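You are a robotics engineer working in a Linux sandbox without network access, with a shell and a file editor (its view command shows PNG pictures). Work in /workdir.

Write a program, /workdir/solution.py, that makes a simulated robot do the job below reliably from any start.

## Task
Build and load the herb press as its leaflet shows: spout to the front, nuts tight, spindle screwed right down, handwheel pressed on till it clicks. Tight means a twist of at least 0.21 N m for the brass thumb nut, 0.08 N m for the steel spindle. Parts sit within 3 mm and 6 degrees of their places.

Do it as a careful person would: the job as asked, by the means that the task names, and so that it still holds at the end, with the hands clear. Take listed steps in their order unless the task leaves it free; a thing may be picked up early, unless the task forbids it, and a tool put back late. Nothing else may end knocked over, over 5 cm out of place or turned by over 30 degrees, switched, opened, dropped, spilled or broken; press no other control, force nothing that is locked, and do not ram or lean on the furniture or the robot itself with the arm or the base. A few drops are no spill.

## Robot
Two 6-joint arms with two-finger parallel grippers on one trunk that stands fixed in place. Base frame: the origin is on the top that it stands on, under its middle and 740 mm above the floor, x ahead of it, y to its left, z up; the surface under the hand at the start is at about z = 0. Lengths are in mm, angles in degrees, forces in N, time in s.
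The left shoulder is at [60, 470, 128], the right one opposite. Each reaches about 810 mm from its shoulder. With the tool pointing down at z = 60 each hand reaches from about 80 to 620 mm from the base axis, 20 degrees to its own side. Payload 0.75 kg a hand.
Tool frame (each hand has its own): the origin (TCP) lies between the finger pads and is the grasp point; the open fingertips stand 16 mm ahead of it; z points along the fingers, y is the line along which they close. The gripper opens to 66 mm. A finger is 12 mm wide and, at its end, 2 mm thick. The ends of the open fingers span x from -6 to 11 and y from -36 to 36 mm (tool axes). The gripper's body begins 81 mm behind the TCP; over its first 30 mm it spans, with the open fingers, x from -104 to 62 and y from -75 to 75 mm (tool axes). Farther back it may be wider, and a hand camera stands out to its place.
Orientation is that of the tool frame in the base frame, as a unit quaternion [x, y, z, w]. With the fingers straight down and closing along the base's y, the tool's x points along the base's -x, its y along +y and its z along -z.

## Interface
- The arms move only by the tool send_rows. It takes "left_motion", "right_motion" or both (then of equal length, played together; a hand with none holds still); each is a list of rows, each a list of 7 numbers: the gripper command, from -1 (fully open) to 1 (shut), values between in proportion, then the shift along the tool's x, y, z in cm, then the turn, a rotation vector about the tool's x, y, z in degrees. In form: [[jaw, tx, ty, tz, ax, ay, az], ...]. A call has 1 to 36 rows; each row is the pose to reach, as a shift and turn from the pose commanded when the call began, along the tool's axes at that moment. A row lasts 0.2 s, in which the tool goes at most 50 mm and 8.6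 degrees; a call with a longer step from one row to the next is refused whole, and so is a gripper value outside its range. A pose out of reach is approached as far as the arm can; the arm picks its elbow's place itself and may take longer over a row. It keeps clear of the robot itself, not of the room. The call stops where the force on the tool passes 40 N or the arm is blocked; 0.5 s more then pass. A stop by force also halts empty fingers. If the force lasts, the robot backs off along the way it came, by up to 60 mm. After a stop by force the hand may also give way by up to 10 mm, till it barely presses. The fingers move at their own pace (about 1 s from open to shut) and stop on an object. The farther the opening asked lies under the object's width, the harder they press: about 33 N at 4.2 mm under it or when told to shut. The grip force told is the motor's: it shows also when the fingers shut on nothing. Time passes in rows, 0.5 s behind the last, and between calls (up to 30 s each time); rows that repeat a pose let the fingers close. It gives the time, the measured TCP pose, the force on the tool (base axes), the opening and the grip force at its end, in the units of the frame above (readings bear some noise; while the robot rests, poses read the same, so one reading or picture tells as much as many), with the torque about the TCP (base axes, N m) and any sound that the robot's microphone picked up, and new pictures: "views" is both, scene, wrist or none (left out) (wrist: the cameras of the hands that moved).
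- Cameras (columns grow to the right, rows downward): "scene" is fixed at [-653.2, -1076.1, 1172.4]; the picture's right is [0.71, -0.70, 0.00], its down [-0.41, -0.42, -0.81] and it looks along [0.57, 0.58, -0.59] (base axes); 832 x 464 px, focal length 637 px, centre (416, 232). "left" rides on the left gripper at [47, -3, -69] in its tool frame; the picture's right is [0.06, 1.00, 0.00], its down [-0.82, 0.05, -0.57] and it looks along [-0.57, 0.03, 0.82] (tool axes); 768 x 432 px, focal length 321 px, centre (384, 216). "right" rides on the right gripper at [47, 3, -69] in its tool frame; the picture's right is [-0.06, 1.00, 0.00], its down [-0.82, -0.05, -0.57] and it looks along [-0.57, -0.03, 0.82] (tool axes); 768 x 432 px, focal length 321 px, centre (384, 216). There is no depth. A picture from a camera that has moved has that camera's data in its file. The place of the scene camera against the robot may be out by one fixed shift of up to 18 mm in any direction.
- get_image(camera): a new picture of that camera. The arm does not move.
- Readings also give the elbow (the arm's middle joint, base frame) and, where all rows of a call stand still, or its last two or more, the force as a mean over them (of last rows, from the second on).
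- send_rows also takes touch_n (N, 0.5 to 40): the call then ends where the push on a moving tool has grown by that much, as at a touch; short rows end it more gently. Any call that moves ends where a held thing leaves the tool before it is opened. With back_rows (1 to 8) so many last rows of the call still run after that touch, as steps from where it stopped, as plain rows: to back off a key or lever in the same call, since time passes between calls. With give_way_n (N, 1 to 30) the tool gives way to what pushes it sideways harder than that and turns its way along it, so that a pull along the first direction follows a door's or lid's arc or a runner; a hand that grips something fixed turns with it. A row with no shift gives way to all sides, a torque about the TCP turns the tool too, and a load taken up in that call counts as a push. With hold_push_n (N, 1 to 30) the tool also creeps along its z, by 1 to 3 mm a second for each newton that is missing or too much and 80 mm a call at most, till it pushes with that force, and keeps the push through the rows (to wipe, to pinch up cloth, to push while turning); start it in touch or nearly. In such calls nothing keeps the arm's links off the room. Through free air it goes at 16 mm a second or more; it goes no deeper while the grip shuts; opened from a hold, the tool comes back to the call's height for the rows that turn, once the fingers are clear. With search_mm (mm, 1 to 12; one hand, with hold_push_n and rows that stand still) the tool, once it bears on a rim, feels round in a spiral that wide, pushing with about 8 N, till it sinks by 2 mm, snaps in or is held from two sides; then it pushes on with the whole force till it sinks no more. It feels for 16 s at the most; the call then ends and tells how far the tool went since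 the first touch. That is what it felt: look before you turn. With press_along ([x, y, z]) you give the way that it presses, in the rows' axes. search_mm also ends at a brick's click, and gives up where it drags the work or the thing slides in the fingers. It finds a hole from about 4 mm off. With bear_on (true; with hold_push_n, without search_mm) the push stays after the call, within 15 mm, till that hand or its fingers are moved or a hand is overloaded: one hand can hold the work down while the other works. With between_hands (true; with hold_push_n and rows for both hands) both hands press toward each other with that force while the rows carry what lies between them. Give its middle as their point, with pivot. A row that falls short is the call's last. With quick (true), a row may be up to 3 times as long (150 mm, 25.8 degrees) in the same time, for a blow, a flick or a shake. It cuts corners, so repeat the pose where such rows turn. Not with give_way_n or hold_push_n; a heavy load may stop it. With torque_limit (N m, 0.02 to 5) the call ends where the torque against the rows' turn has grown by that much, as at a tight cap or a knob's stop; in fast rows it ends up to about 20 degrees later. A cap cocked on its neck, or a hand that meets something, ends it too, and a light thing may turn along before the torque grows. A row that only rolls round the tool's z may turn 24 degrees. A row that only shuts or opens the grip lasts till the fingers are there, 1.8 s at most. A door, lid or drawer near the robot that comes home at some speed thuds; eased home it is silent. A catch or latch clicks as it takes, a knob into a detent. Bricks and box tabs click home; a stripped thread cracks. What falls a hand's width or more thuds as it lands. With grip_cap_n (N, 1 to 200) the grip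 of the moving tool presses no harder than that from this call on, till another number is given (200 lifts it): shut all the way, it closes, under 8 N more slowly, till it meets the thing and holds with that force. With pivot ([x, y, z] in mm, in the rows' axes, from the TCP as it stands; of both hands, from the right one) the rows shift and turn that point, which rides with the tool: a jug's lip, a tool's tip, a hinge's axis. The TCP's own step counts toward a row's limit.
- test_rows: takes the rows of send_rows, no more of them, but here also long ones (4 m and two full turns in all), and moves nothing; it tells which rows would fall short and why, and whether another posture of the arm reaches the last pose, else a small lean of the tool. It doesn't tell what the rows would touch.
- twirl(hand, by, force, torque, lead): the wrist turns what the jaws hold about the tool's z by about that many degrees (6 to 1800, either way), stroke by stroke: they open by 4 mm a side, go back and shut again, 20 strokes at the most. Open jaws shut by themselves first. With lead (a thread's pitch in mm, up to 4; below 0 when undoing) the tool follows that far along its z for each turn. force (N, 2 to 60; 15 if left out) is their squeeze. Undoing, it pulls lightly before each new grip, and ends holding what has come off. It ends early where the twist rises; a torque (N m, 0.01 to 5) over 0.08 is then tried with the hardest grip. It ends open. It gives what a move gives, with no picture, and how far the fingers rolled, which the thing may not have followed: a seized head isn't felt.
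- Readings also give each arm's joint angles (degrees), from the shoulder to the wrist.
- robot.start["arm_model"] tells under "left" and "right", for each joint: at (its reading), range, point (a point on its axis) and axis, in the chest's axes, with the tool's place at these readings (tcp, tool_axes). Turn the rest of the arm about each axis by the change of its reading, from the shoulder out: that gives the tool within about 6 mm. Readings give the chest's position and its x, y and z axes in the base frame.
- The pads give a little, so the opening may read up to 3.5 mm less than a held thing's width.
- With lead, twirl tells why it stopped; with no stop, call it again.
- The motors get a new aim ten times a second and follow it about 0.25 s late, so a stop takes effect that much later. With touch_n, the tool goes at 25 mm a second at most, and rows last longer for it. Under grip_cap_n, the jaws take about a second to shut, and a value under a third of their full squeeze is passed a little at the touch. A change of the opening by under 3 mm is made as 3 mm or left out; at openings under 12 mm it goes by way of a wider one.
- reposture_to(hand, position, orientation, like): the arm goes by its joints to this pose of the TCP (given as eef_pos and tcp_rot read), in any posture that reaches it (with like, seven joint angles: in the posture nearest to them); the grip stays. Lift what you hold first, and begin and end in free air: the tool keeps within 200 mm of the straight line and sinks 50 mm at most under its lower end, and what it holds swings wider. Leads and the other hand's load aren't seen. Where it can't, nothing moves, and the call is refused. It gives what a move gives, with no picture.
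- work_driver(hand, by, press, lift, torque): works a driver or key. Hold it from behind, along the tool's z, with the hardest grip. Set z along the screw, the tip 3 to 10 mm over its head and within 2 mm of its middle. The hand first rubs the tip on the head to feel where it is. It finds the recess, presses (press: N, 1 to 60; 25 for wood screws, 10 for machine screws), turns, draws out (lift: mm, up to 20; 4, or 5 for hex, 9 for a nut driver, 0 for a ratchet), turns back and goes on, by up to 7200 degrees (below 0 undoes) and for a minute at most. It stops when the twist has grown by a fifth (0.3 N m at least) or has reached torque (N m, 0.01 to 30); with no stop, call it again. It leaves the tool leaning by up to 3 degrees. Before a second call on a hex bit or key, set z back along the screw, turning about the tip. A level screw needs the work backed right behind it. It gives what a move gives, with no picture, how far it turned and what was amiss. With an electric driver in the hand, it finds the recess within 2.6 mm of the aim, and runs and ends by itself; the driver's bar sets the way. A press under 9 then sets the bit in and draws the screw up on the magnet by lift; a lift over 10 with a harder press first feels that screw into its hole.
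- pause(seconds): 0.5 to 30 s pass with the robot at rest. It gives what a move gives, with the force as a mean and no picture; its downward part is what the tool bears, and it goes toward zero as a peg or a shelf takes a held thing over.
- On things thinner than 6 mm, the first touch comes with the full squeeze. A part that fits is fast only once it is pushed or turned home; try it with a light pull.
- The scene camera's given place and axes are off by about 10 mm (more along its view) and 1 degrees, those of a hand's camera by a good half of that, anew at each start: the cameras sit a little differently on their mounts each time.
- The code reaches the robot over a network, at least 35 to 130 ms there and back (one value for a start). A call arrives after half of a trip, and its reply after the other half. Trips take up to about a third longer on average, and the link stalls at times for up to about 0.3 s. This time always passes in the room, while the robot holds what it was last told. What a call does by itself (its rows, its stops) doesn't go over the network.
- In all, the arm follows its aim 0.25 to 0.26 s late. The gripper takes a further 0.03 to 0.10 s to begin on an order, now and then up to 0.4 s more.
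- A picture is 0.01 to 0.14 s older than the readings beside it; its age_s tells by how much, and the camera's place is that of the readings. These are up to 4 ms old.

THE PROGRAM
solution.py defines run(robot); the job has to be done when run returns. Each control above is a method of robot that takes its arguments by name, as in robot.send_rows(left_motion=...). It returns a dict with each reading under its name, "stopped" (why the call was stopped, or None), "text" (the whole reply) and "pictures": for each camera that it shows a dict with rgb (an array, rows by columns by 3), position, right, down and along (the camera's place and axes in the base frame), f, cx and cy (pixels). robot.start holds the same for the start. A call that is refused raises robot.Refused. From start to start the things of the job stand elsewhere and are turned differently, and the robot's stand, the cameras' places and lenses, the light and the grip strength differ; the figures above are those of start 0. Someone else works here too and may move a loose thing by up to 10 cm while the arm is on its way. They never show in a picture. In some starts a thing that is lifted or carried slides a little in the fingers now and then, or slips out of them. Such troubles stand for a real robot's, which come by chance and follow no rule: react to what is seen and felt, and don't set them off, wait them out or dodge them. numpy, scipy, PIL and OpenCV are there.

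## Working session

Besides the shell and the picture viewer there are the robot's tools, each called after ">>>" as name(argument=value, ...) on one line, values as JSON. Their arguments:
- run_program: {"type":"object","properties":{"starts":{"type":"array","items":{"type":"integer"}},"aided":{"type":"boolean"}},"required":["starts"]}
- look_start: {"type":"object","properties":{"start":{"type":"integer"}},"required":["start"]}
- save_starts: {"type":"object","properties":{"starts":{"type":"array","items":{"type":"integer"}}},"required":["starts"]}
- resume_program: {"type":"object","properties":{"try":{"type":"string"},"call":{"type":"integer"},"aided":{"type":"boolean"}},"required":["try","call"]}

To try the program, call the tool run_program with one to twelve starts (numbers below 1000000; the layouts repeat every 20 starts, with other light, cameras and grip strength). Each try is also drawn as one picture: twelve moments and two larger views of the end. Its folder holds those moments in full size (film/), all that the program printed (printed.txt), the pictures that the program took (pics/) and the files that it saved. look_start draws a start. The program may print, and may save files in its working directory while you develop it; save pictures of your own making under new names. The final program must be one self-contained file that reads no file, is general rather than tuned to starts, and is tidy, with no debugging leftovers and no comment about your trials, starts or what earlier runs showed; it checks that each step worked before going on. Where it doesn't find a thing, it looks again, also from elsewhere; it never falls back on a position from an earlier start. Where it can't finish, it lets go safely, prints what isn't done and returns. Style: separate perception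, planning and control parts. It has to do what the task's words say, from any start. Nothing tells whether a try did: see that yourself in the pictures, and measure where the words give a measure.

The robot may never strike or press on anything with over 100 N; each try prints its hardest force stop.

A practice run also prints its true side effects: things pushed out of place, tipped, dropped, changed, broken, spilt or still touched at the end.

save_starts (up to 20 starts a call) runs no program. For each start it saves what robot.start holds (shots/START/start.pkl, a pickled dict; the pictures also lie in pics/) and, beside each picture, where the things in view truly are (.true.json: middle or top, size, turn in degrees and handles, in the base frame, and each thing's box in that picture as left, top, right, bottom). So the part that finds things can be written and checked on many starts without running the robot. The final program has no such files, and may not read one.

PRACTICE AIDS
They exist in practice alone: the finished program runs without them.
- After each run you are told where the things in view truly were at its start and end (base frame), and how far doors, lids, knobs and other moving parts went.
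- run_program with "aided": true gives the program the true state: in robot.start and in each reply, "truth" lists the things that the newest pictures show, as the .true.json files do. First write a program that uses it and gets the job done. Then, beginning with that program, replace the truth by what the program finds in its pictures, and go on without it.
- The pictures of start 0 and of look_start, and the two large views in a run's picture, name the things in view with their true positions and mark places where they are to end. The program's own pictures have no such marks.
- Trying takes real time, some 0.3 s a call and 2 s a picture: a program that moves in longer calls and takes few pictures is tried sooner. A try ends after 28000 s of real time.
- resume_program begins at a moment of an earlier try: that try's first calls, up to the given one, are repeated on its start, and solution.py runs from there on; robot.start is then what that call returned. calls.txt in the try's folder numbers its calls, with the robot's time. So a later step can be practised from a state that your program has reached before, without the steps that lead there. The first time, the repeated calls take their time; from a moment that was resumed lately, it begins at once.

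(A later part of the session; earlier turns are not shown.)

View /workdir/pics/a.png

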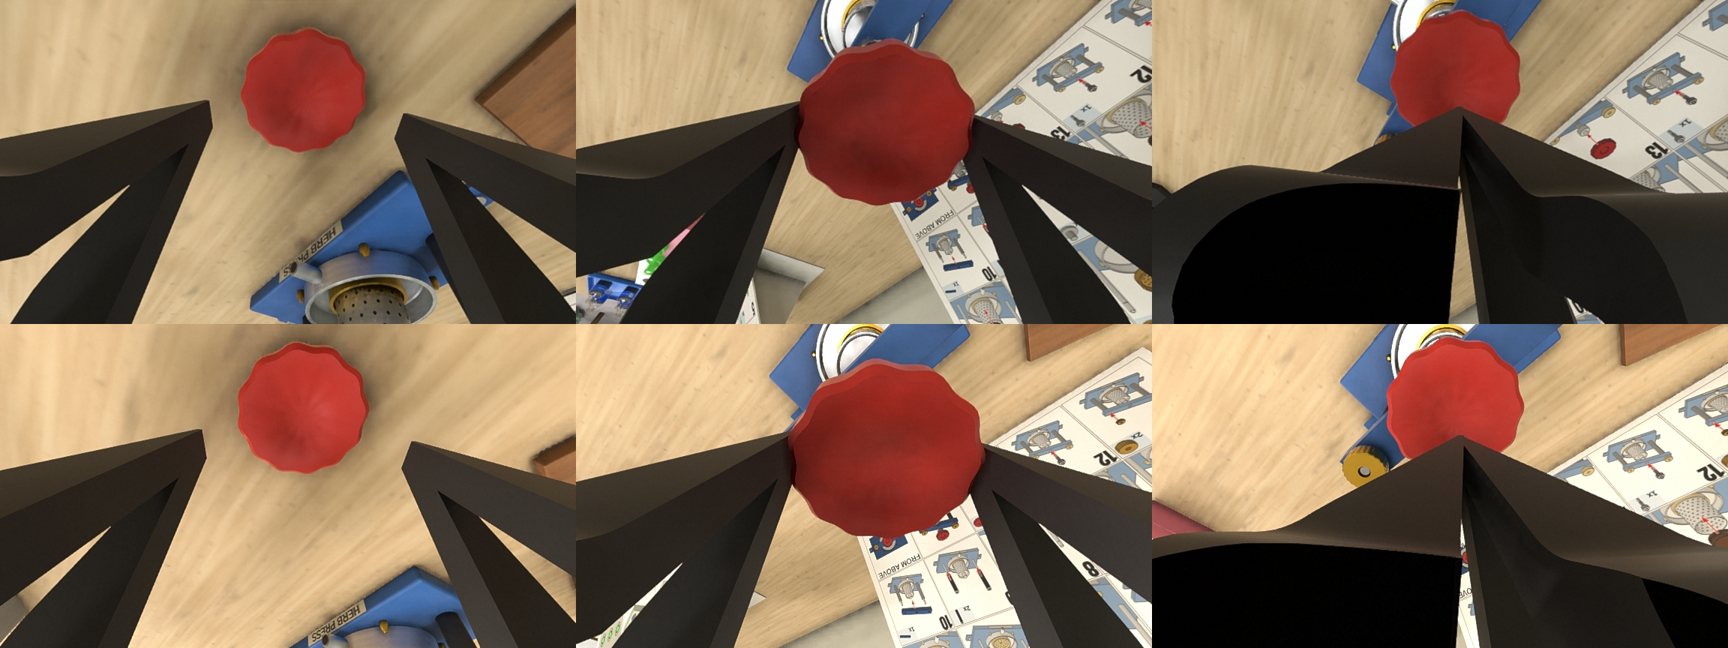

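>>> run_program(starts=[70000,71001,72004,73005,74008,75014,76016,77019])

```text
start 70000: the program ran to its end; ended at 1097 s after 711 calls; force stops 0; side effects: none; picture: runs/070_start70000/film.png
truly, at the start (base frame, mm): drip pan middle [142.0, -177.0, 10.0], turned -128.0 degrees; brass sieve middle [348.0, 334.0, 27.0], turned -92.0 degrees; perforated cylinder middle [261.0, -24.0, 30.0], turned 30.0 degrees; herb bag middle [474.0, 65.0, 10.0], turned 128.0 degrees; white divider middle [346.0, 254.0, 25.0], turned -92.0 degrees; herb bag middle [475.0, -361.0, 10.0], turned -87.0 degrees; steel ram middle [305.0, -103.0, 15.0], turned 4.0 degrees; black pillar middle [485.0, 330.0, 59.0], turned -92.0 degrees; black pillar middle [483.0, 273.0, 59.0], turned -92.0 degrees; blue crossbeam middle [406.0, -154.0, 9.0], turned -103.0 degrees; brass thumb nut middle [420.0, 339.0, 18.0], turned -92.0 degrees; brass thumb nut middle [419.0, 289.0, 18.0], turned -92.0 degrees; steel spindle middle [425.0, 234.0, 47.0], turned -92.0 degrees; red handwheel middle [176.0, 199.0, 9.0], turned 58.0 degrees; wooden parts board middle [409.0, 287.0, 20.0], turned -92.0 degrees; press leaflet middle [631.0, 86.0, 133.0], turned -90.0 degrees
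truly, at the end (base frame, mm): drip pan middle [339.0, 49.0, 24.0], turned -91.0 degrees; brass sieve middle [350.0, 49.0, 23.0], turned 163.0 degrees; perforated cylinder middle [350.0, 50.0, 53.0], turned 15.0 degrees; steel ram middle [349.0, 49.0, 83.0], turned 34.0 degrees; black pillar middle [350.0, 122.0, 63.0], turned -121.0 degrees; black pillar middle [349.0, -22.0, 63.0], turned -121.0 degrees; blue crossbeam middle [350.0, 50.0, 121.0], turned 90.0 degrees; brass thumb nut middle [350.0, 122.0, 137.0], turned -140.0 degrees; brass thumb nut middle [350.0, -22.0, 137.0], turned -80.0 degrees; red handwheel middle [350.0, 50.0, 173.0], turned 59.0 degrees; green sprayer middle [280.0, -455.0, 46.0], turned -28.0 degrees; green sprayer middle [230.0, -455.0, 46.0], turned 65.0 degrees; green sprayer middle [280.0, -405.0, 46.0], turned -59.0 degrees; green sprayer middle [280.0, -505.0, 46.0], turned 3.0 degrees; green sprayer middle [230.0, -405.0, 46.0], turned 34.0 degrees; green sprayer middle [230.0, -505.0, 46.0], turned 96.0 degrees
The thumb nut is tightened to 0.34 N m.
The thumb nut is tightened to 0.34 N m.
The spindle is tightened to 0.27 N m.
The handwheel has clicked home.
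The press is built and loaded.

start 71001: the program ran to its end; ended at 1233 s after 744 calls; force stops 0; side effects: none; picture: runs/070_start71001/film.png
truly, at the start (base frame, mm): drip pan middle [245.0, -232.0, 10.0], turned -160.0 degrees; brass sieve middle [306.0, 306.0, 27.0], turned -81.0 degrees; perforated cylinder middle [106.0, 23.0, 30.0], turned -101.0 degrees; herb bag middle [397.0, -267.0, 10.0], turned 109.0 degrees; white divider middle [318.0, 227.0, 25.0], turned -81.0 degrees; herb bag middle [368.0, -176.0, 10.0], turned -155.0 degrees; steel ram middle [468.0, -10.0, 15.0], turned 61.0 degrees; black pillar middle [441.0, 326.0, 59.0], turned -81.0 degrees; black pillar middle [450.0, 270.0, 59.0], turned -81.0 degrees; blue crossbeam middle [182.0, -58.0, 9.0], turned -10.0 degrees; brass thumb nut middle [370.0, 331.0, 18.0], turned 69.0 degrees; brass thumb nut middle [384.0, 274.0, 18.0], turned -81.0 degrees; steel spindle middle [400.0, 222.0, 47.0], turned -81.0 degrees; red handwheel middle [183.0, 135.0, 9.0], turned -26.0 degrees; green sprayer middle [280.0, -455.0, 46.0], turned -59.0 degrees; green sprayer middle [230.0, -455.0, 46.0], turned 34.0 degrees
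truly, at the end (base frame, mm): drip pan middle [339.0, 0.0, 24.0], turned -91.0 degrees; brass sieve middle [350.0, -1.0, 23.0], turned -96.0 degrees; perforated cylinder middle [350.0, 0.0, 53.0], turned 94.0 degrees; steel ram middle [350.0, 1.0, 83.0], turned -29.0 degrees; black pillar middle [350.0, -72.0, 63.0], turned -97.0 degrees; black pillar middle [350.0, 73.0, 63.0], turned -112.0 degrees; blue crossbeam middle [349.0, -1.0, 121.0], turned -90.0 degrees; brass thumb nut middle [350.0, 72.0, 137.0], turned 4.0 degrees; brass thumb nut middle [350.0, -72.0, 137.0], turned -42.0 degrees; red handwheel middle [349.0, -1.0, 173.0], turned 4.0 degrees; green sprayer middle [280.0, -455.0, 46.0], turned -59.0 degrees; green sprayer middle [230.0, -455.0, 46.0], turned 34.0 degrees; green sprayer middle [280.0, -505.0, 46.0], turned -28.0 degrees; green sprayer middle [230.0, -505.0, 46.0], turned 65.0 degrees; green sprayer middle [280.0, -555.0, 46.0], turned 3.0 degrees; green sprayer middle [230.0, -555.0, 46.0], turned 96.0 degrees
The thumb nut is tightened to 0.35 N m.
The thumb nut is tightened to 0.37 N m.
The spindle is tightened to 0.25 N m.
The handwheel has clicked home.
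The press is built and loaded.

start 72004: the program ran to its end; ended at 1226 s after 783 calls; force stops 0; side effects: none; picture: runs/070_start72004/film.png
truly, at the start (base frame, mm): drip pan middle [245.0, -270.0, 10.0], turned -75.0 degrees; brass sieve middle [350.0, 254.0, 27.0], turned -91.0 degrees; perforated cylinder middle [475.0, -244.0, 30.0], turned 81.0 degrees; herb bag middle [473.0, -22.0, 10.0], turned -35.0 degrees; white divider middle [348.0, 174.0, 25.0], turned -91.0 degrees; herb bag middle [437.0, -384.0, 10.0], turned 149.0 degrees; steel ram middle [460.0, -170.0, 15.0], turned 88.0 degrees; black pillar middle [487.0, 252.0, 59.0], turned -91.0 degrees; black pillar middle [486.0, 195.0, 59.0], turned -91.0 degrees; blue crossbeam middle [156.0, -43.0, 9.0], turned -166.0 degrees; brass thumb nut middle [422.0, 260.0, 18.0], turned -91.0 degrees; brass thumb nut middle [421.0, 210.0, 18.0], turned -91.0 degrees; steel spindle middle [425.0, 103.0, 11.0], turned -86.0 degrees; red handwheel middle [229.0, 175.0, 9.0], turned -65.0 degrees; wooden parts board middle [411.0, 208.0, 20.0], turned -91.0 degrees; green sprayer middle [280.0, -505.0, 46.0], turned -59.0 degrees
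truly, at the end (base frame, mm): drip pan middle [339.0, -51.0, 24.0], turned -90.0 degrees; brass sieve middle [350.0, -50.0, 23.0], turned -106.0 degrees; perforated cylinder middle [350.0, -50.0, 53.0], turned 140.0 degrees; steel ram middle [350.0, -51.0, 83.0], turned 58.0 degrees; black pillar middle [349.0, 22.0, 63.0], turned -121.0 degrees; black pillar middle [350.0, -123.0, 63.0], turned -91.0 degrees; blue crossbeam middle [349.0, -50.0, 121.0], turned 90.0 degrees; brass thumb nut middle [350.0, 22.0, 137.0], turned -139.0 degrees; brass thumb nut middle [350.0, -122.0, 137.0], turned 176.0 degrees; red handwheel middle [349.0, -50.0, 173.0], turned -35.0 degrees; green sprayer middle [280.0, -505.0, 46.0], turned -59.0 degrees; green sprayer middle [230.0, -505.0, 46.0], turned 34.0 degrees; green sprayer middle [280.0, -555.0, 46.0], turned -28.0 degrees; green sprayer middle [230.0, -555.0, 46.0], turned 65.0 degrees; green sprayer middle [280.0, -605.0, 46.0], turned 3.0 degrees; pink sprayer holder middle [255.0, -555.0, 24.0], turned -90.0 degrees
Trying again: the cylinder is not where it was.
The thumb nut is tightened to 0.32 N m.
The thumb nut is tightened to 0.33 N m.
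The spindle is tightened to 0.22 N m.
The handwheel has clicked home.
The press is built and loaded.

start 73005: the program ran to its end; ended at 1192 s after 752 calls; force stops 0; side effects: none; picture: runs/070_start73005/film.png
truly, at the start (base frame, mm): drip pan middle [199.0, -193.0, 10.0], turned -20.0 degrees; brass sieve middle [331.0, 315.0, 27.0], turned -96.0 degrees; perforated cylinder middle [342.0, -210.0, 30.0], turned -147.0 degrees; herb bag middle [482.0, -35.0, 10.0], turned 118.0 degrees; white divider middle [322.0, 236.0, 25.0], turned -96.0 degrees; herb bag middle [408.0, -123.0, 10.0], turned 23.0 degrees; steel ram middle [472.0, -229.0, 15.0], turned -92.0 degrees; black pillar middle [467.0, 300.0, 59.0], turned -96.0 degrees; black pillar middle [461.0, 243.0, 59.0], turned -96.0 degrees; blue crossbeam middle [182.0, 73.0, 9.0], turned 126.0 degrees; brass thumb nut middle [403.0, 314.0, 18.0], turned -96.0 degrees; brass thumb nut middle [398.0, 264.0, 18.0], turned -96.0 degrees; steel spindle middle [400.0, 210.0, 47.0], turned -96.0 degrees; red handwheel middle [196.0, 286.0, 9.0], turned 57.0 degrees; wooden parts board middle [388.0, 264.0, 20.0], turned -96.0 degrees; green sprayer middle [280.0, -405.0, 46.0], turned -59.0 degrees
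truly, at the end (base frame, mm): drip pan middle [339.0, 50.0, 24.0], turned -91.0 degrees; brass sieve middle [350.0, 50.0, 23.0], turned -111.0 degrees; perforated cylinder middle [350.0, 49.0, 53.0], turned -13.0 degrees; steel ram middle [350.0, 50.0, 83.0], turned -77.0 degrees; black pillar middle [350.0, -21.0, 63.0], turned -125.0 degrees; black pillar middle [350.0, 123.0, 63.0], turned -112.0 degrees; blue crossbeam middle [350.0, 51.0, 121.0], turned 90.0 degrees; brass thumb nut middle [350.0, 122.0, 137.0], turned -161.0 degrees; brass thumb nut middle [350.0, -22.0, 137.0], turned -85.0 degrees; steel spindle middle [350.0, 51.0, 137.0], turned -81.0 degrees; red handwheel middle [350.0, 51.0, 173.0], turned 57.0 degrees; green sprayer middle [280.0, -455.0, 46.0], turned -28.0 degrees; green sprayer middle [230.0, -455.0, 46.0], turned 65.0 degrees; green sprayer middle [280.0, -405.0, 46.0], turned -59.0 degrees; green sprayer middle [280.0, -505.0, 46.0], turned 3.0 degrees; green sprayer middle [230.0, -405.0, 46.0], turned 34.0 degrees
Trying again: the herb bag is not where it was.
The thumb nut is tightened to 0.30 N m.
The thumb nut is tightened to 0.36 N m.
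The spindle is tightened to 0.31 N m.
The handwheel has clicked home.
The press is built and loaded.

start 74008: the program ran to its end; ended at 1193 s after 766 calls; force stops 0; side effects: none; picture: runs/070_start74008/film.png
truly, at the start (base frame, mm): drip pan middle [220.0, -142.0, 10.0], turned 123.0 degrees; brass sieve middle [298.0, 375.0, 27.0], turned -90.0 degrees; perforated cylinder middle [110.0, 103.0, 30.0], turned -93.0 degrees; herb bag middle [227.0, 58.0, 10.0], turned -94.0 degrees; white divider middle [299.0, 295.0, 25.0], turned -90.0 degrees; herb bag middle [405.0, -138.0, 10.0], turned 160.0 degrees; steel ram middle [516.0, -169.0, 15.0], turned 3.0 degrees; black pillar middle [435.0, 375.0, 59.0], turned -90.0 degrees; black pillar middle [435.0, 318.0, 59.0], turned -90.0 degrees; blue crossbeam middle [141.0, 209.0, 9.0], turned -165.0 degrees; brass thumb nut middle [370.0, 382.0, 18.0], turned -90.0 degrees; brass thumb nut middle [370.0, 332.0, 18.0], turned -90.0 degrees; steel spindle middle [379.0, 278.0, 47.0], turned -90.0 degrees; red handwheel middle [125.0, 309.0, 9.0], turned 64.0 degrees; wooden parts board middle [360.0, 330.0, 20.0], turned -90.0 degrees; press leaflet middle [607.0, 118.0, 133.0], turned -88.0 degrees
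truly, at the end (base frame, mm): drip pan middle [340.0, 100.0, 24.0], turned -91.0 degrees; brass sieve middle [350.0, 100.0, 23.0], turned 165.0 degrees; perforated cylinder middle [350.0, 100.0, 53.0], turned -108.0 degrees; steel ram middle [350.0, 100.0, 83.0], turned 33.0 degrees; black pillar middle [350.0, 173.0, 63.0], turned -120.0 degrees; black pillar middle [350.0, 28.0, 63.0], turned -120.0 degrees; blue crossbeam middle [349.0, 101.0, 121.0], turned 90.0 degrees; brass thumb nut middle [350.0, 172.0, 137.0], turned -141.0 degrees; brass thumb nut middle [350.0, 28.0, 137.0], turned -122.0 degrees; steel spindle middle [349.0, 101.0, 137.0], turned -90.0 degrees; red handwheel middle [349.0, 101.0, 173.0], turned 63.0 degrees; green sprayer middle [280.0, -455.0, 46.0], turned 3.0 degrees; green sprayer middle [230.0, -455.0, 46.0], turned 96.0 degrees; green sprayer middle [280.0, -405.0, 46.0], turned -28.0 degrees; green sprayer middle [230.0, -405.0, 46.0], turned 65.0 degrees; green sprayer middle [280.0, -355.0, 46.0], turned -59.0 degrees
The thumb nut is tightened to 0.39 N m.
The thumb nut is tightened to 0.33 N m.
The spindle is tightened to 0.25 N m.
The handwheel has clicked home.
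The press is built and loaded.

start 75014: the program ran to its end; ended at 1355 s after 810 calls; force stops 0; side effects: none; picture: runs/070_start75014/film.png
truly, at the start (base frame, mm): drip pan middle [149.0, -259.0, 10.0], turned -77.0 degrees; brass sieve middle [347.0, 364.0, 27.0], turned -93.0 degrees; perforated cylinder middle [477.0, -176.0, 30.0], turned 130.0 degrees; herb bag middle [454.0, -93.0, 10.0], turned -95.0 degrees; white divider middle [343.0, 284.0, 25.0], turned -93.0 degrees; herb bag middle [476.0, 27.0, 10.0], turned -39.0 degrees; steel ram middle [367.0, -115.0, 15.0], turned 161.0 degrees; black pillar middle [484.0, 358.0, 59.0], turned -93.0 degrees; black pillar middle [481.0, 301.0, 59.0], turned -93.0 degrees; blue crossbeam middle [197.0, -18.0, 9.0], turned -132.0 degrees; brass thumb nut middle [420.0, 368.0, 18.0], turned -93.0 degrees; brass thumb nut middle [417.0, 318.0, 18.0], turned -93.0 degrees; steel spindle middle [422.0, 263.0, 47.0], turned -93.0 degrees; red handwheel middle [165.0, 196.0, 9.0], turned -158.0 degrees; wooden parts board middle [407.0, 316.0, 20.0], turned -93.0 degrees; green sprayer middle [280.0, -405.0, 46.0], turned -59.0 degrees
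truly, at the end (base frame, mm): drip pan middle [339.0, 49.0, 24.0], turned -90.0 degrees; brass sieve middle [350.0, 49.0, 23.0], turned 145.0 degrees; perforated cylinder middle [350.0, 50.0, 53.0], turned -124.0 degrees; steel ram middle [349.0, 49.0, 83.0], turned 160.0 degrees; black pillar middle [350.0, 123.0, 63.0], turned -123.0 degrees; black pillar middle [350.0, -23.0, 63.0], turned -123.0 degrees; blue crossbeam middle [350.0, 50.0, 121.0], turned -90.0 degrees; brass thumb nut middle [350.0, 122.0, 137.0], turned -142.0 degrees; brass thumb nut middle [350.0, -22.0, 137.0], turned -97.0 degrees; steel spindle middle [350.0, 50.0, 137.0], turned -123.0 degrees; red handwheel middle [350.0, 50.0, 173.0], turned -140.0 degrees; green sprayer middle [280.0, -455.0, 46.0], turned -28.0 degrees; green sprayer middle [230.0, -455.0, 46.0], turned 65.0 degrees; green sprayer middle [280.0, -405.0, 46.0], turned -59.0 degrees; green sprayer middle [280.0, -505.0, 46.0], turned 3.0 degrees; green sprayer middle [230.0, -405.0, 46.0], turned 34.0 degrees
Trying again: the sieve slipped from the fingers.
The thumb nut is tightened to 0.35 N m.
The thumb nut is tightened to 0.34 N m.
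The spindle is tightened to 0.30 N m.
The handwheel has clicked home.
The press is built and loaded.

start 76016: the program ran to its end; ended at 1152 s after 753 calls; force stops 0; side effects: none; picture: runs/070_start76016/film.png
truly, at the start (base frame, mm): drip pan middle [222.0, -222.0, 10.0], turned -67.0 degrees; brass sieve middle [303.0, 313.0, 27.0], turned -81.0 degrees; perforated cylinder middle [456.0, 22.0, 30.0], turned 101.0 degrees; herb bag middle [268.0, 51.0, 10.0], turned -131.0 degrees; white divider middle [317.0, 234.0, 25.0], turned -81.0 degrees; herb bag middle [647.0, -114.0, 10.0], turned -155.0 degrees; steel ram middle [393.0, -154.0, 15.0], turned 75.0 degrees; black pillar middle [439.0, 336.0, 59.0], turned -81.0 degrees; black pillar middle [448.0, 279.0, 59.0], turned -81.0 degrees; blue crossbeam middle [180.0, 43.0, 9.0], turned -104.0 degrees; brass thumb nut middle [373.0, 332.0, 18.0], turned -81.0 degrees; brass thumb nut middle [382.0, 283.0, 18.0], turned -81.0 degrees; steel spindle middle [398.0, 231.0, 47.0], turned -81.0 degrees; red handwheel middle [167.0, 186.0, 9.0], turned 80.0 degrees; wooden parts board middle [372.0, 279.0, 20.0], turned -81.0 degrees; press leaflet middle [620.0, 178.0, 133.0], turned -85.0 degrees
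truly, at the end (base frame, mm): drip pan middle [339.0, 50.0, 24.0], turned -91.0 degrees; brass sieve middle [350.0, 51.0, 23.0], turned -171.0 degrees; perforated cylinder middle [350.0, 50.0, 53.0], turned 146.0 degrees; steel ram middle [349.0, 49.0, 83.0], turned 75.0 degrees; black pillar middle [349.0, -21.0, 63.0], turned -126.0 degrees; blue crossbeam middle [349.0, 51.0, 121.0], turned -90.0 degrees; brass thumb nut middle [350.0, 122.0, 137.0], turned -129.0 degrees; brass thumb nut middle [350.0, -22.0, 137.0], turned -54.0 degrees; steel spindle middle [349.0, 51.0, 137.0], turned -111.0 degrees; red handwheel middle [349.0, 51.0, 173.0], turned 81.0 degrees; green sprayer middle [280.0, -455.0, 46.0], turned -28.0 degrees; green sprayer middle [230.0, -455.0, 46.0], turned 65.0 degrees; green sprayer middle [280.0, -405.0, 46.0], turned -59.0 degrees; green sprayer middle [280.0, -505.0, 46.0], turned 3.0 degrees; green sprayer middle [230.0, -405.0, 46.0], turned 34.0 degrees; green sprayer middle [230.0, -505.0, 46.0], turned 96.0 degrees
The thumb nut is tightened to 0.35 N m.
The thumb nut is tightened to 0.37 N m.
The spindle is tightened to 0.28 N m.
The handwheel has clicked home.
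The press is built and loaded.

start 77019: the program ran to its end; ended at 1354 s after 849 calls; force stops 0; side effects: none; picture: runs/070_start77019/film.png
truly, at the start (base frame, mm): drip pan middle [250.0, -328.0, 10.0], turned 121.0 degrees; brass sieve middle [291.0, 243.0, 27.0], turned -97.0 degrees; perforated cylinder middle [102.0, -76.0, 30.0], turned 46.0 degrees; herb bag middle [409.0, -200.0, 10.0], turned 80.0 degrees; white divider middle [281.0, 164.0, 25.0], turned -97.0 degrees; herb bag middle [466.0, -27.0, 10.0], turned -23.0 degrees; steel ram middle [492.0, -354.0, 15.0], turned 100.0 degrees; black pillar middle [427.0, 226.0, 59.0], turned -97.0 degrees; black pillar middle [420.0, 170.0, 59.0], turned -97.0 degrees; blue crossbeam middle [241.0, -76.0, 9.0], turned -98.0 degrees; brass thumb nut middle [363.0, 241.0, 18.0], turned -97.0 degrees; brass thumb nut middle [357.0, 192.0, 18.0], turned -97.0 degrees; steel spindle middle [359.0, 137.0, 47.0], turned -97.0 degrees; red handwheel middle [138.0, 109.0, 9.0], turned 135.0 degrees; white roller ball middle [320.0, 430.0, 19.0], turned 90.0 degrees; white roller ball middle [245.0, 430.0, 19.0], turned 90.0 degrees
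truly, at the end (base frame, mm): drip pan middle [339.0, -50.0, 24.0], turned -90.0 degrees; brass sieve middle [350.0, -50.0, 23.0], turned -98.0 degrees; perforated cylinder middle [350.0, -49.0, 53.0], turned 60.0 degrees; steel ram middle [350.0, -49.0, 83.0], turned 130.0 degrees; black pillar middle [350.0, 23.0, 63.0], turned -128.0 degrees; black pillar middle [349.0, -122.0, 63.0], turned -142.0 degrees; blue crossbeam middle [350.0, -50.0, 121.0], turned -90.0 degrees; brass thumb nut middle [350.0, 22.0, 137.0], turned -146.0 degrees; brass thumb nut middle [350.0, -122.0, 137.0], turned 107.0 degrees; red handwheel middle [350.0, -50.0, 173.0], turned -165.0 degrees; green sprayer middle [280.0, -505.0, 46.0], turned -59.0 degrees; green sprayer middle [230.0, -505.0, 46.0], turned 34.0 degrees; green sprayer middle [280.0, -555.0, 46.0], turned -28.0 degrees; green sprayer middle [230.0, -555.0, 46.0], turned 65.0 degrees; white roller ball middle [245.0, 430.0, 19.0], turned 90.0 degrees; green sprayer middle [280.0, -605.0, 46.0], turned 3.0 degrees
Trying again: the drip pan is not where it was.
The thumb nut is tightened to 0.33 N m.
The thumb nut is tightened to 0.38 N m.
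The spindle is tightened to 0.20 N m.
The handwheel has clicked home.
The press is built and loaded.
```

```bash
cd /workdir; for r in runs/069_* runs/070_*; do cmp -s solution.py $r/solution.py || echo "differs: $r"; done; echo compared; grep -H "Trying again\|Stopped" runs/069_*/printed.txt runs/070_*/printed.txt; cat runs/069_*/printed.txt runs/070_*/printed.txt | grep tightened | awk '{k=$2; v=$(NF-2); if(!(k in m)||v<m[k])m[k]=v} END{for(k in m)print "least",k,m[k]}'; python3 - <<'E'
from PIL import Image
import glob
runs=sorted(glob.glob('runs/070_*'))
im=Image.new('RGB',(640*3,380*3),'black')
for i,r in enumerate(runs):
    last=sorted(glob.glob(r+'/film/*.png'))[-1]
    im.paste(Image.open(last).convert('RGB').resize((640,357)),((i%3)*640,(i//3)*380))
im.save('pics/a.png');print(runs)
E
```

```text
compared
runs/069_start61003/printed.txt:Trying again: the spindle slipped from the fingers.
runs/069_start64012/printed.txt:Trying again: the drip pan slipped from the fingers.
runs/069_start67017/printed.txt:Trying again: the ram slipped from the fingers.
runs/069_start67017/printed.txt:Trying again: the ram was not found.
runs/069_start67017/printed.txt:Trying again: the crossbeam slipped from the fingers.
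runs/070_start72004/printed.txt:Trying again: the cylinder is not where it was.
runs/070_start73005/printed.txt:Trying again: the herb bag is not where it was.
runs/070_start75014/printed.txt:Trying again: the sieve slipped from the fingers.
runs/070_start77019/printed.txt:Trying again: the drip pan is not where it was.
least spindle 0.20
least thumb 0.30
['runs/070_start70000', 'runs/070_start71001', 'runs/070_start72004', 'runs/070_start73005', 'runs/070_start74008', 'runs/070_start75014', 'runs/070_start76016', 'runs/070_start77019']
```

View /workdir/pics/a.png

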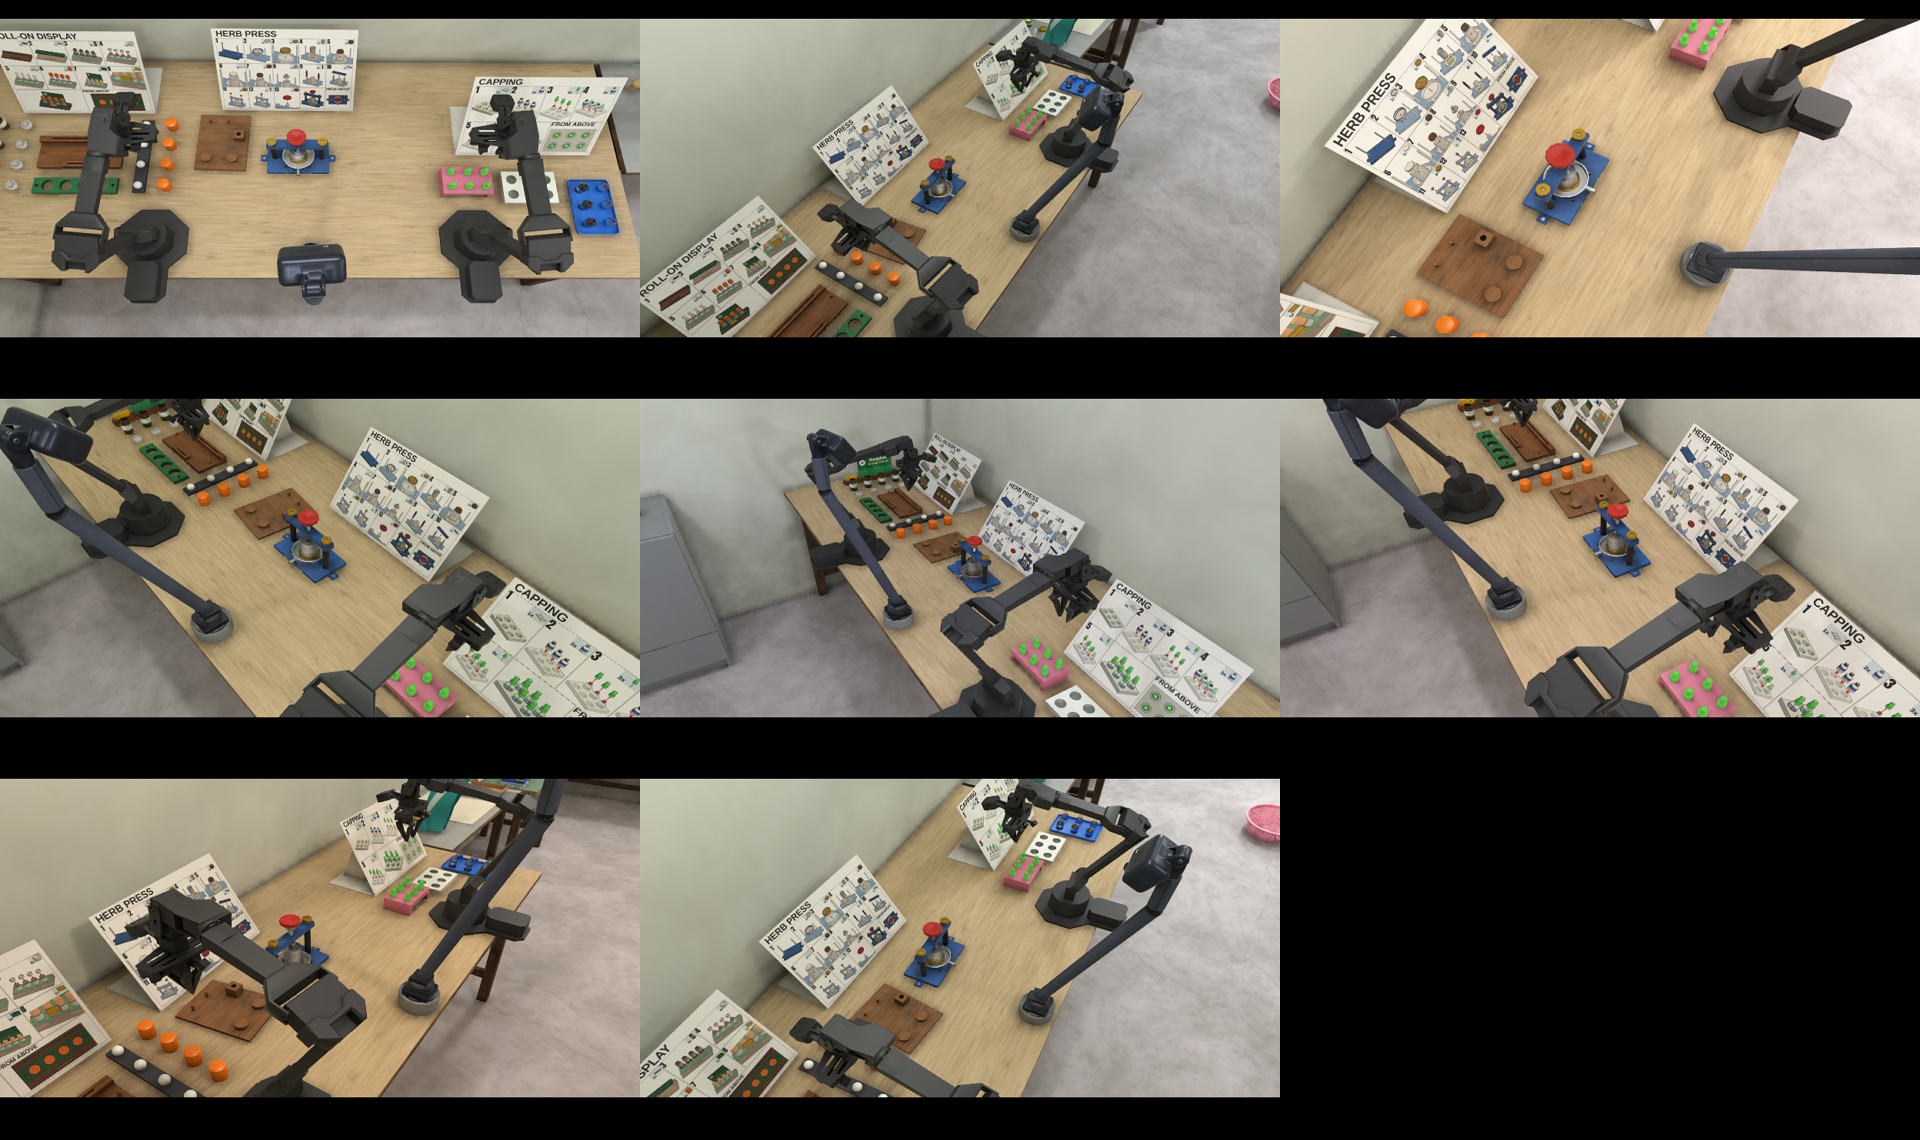

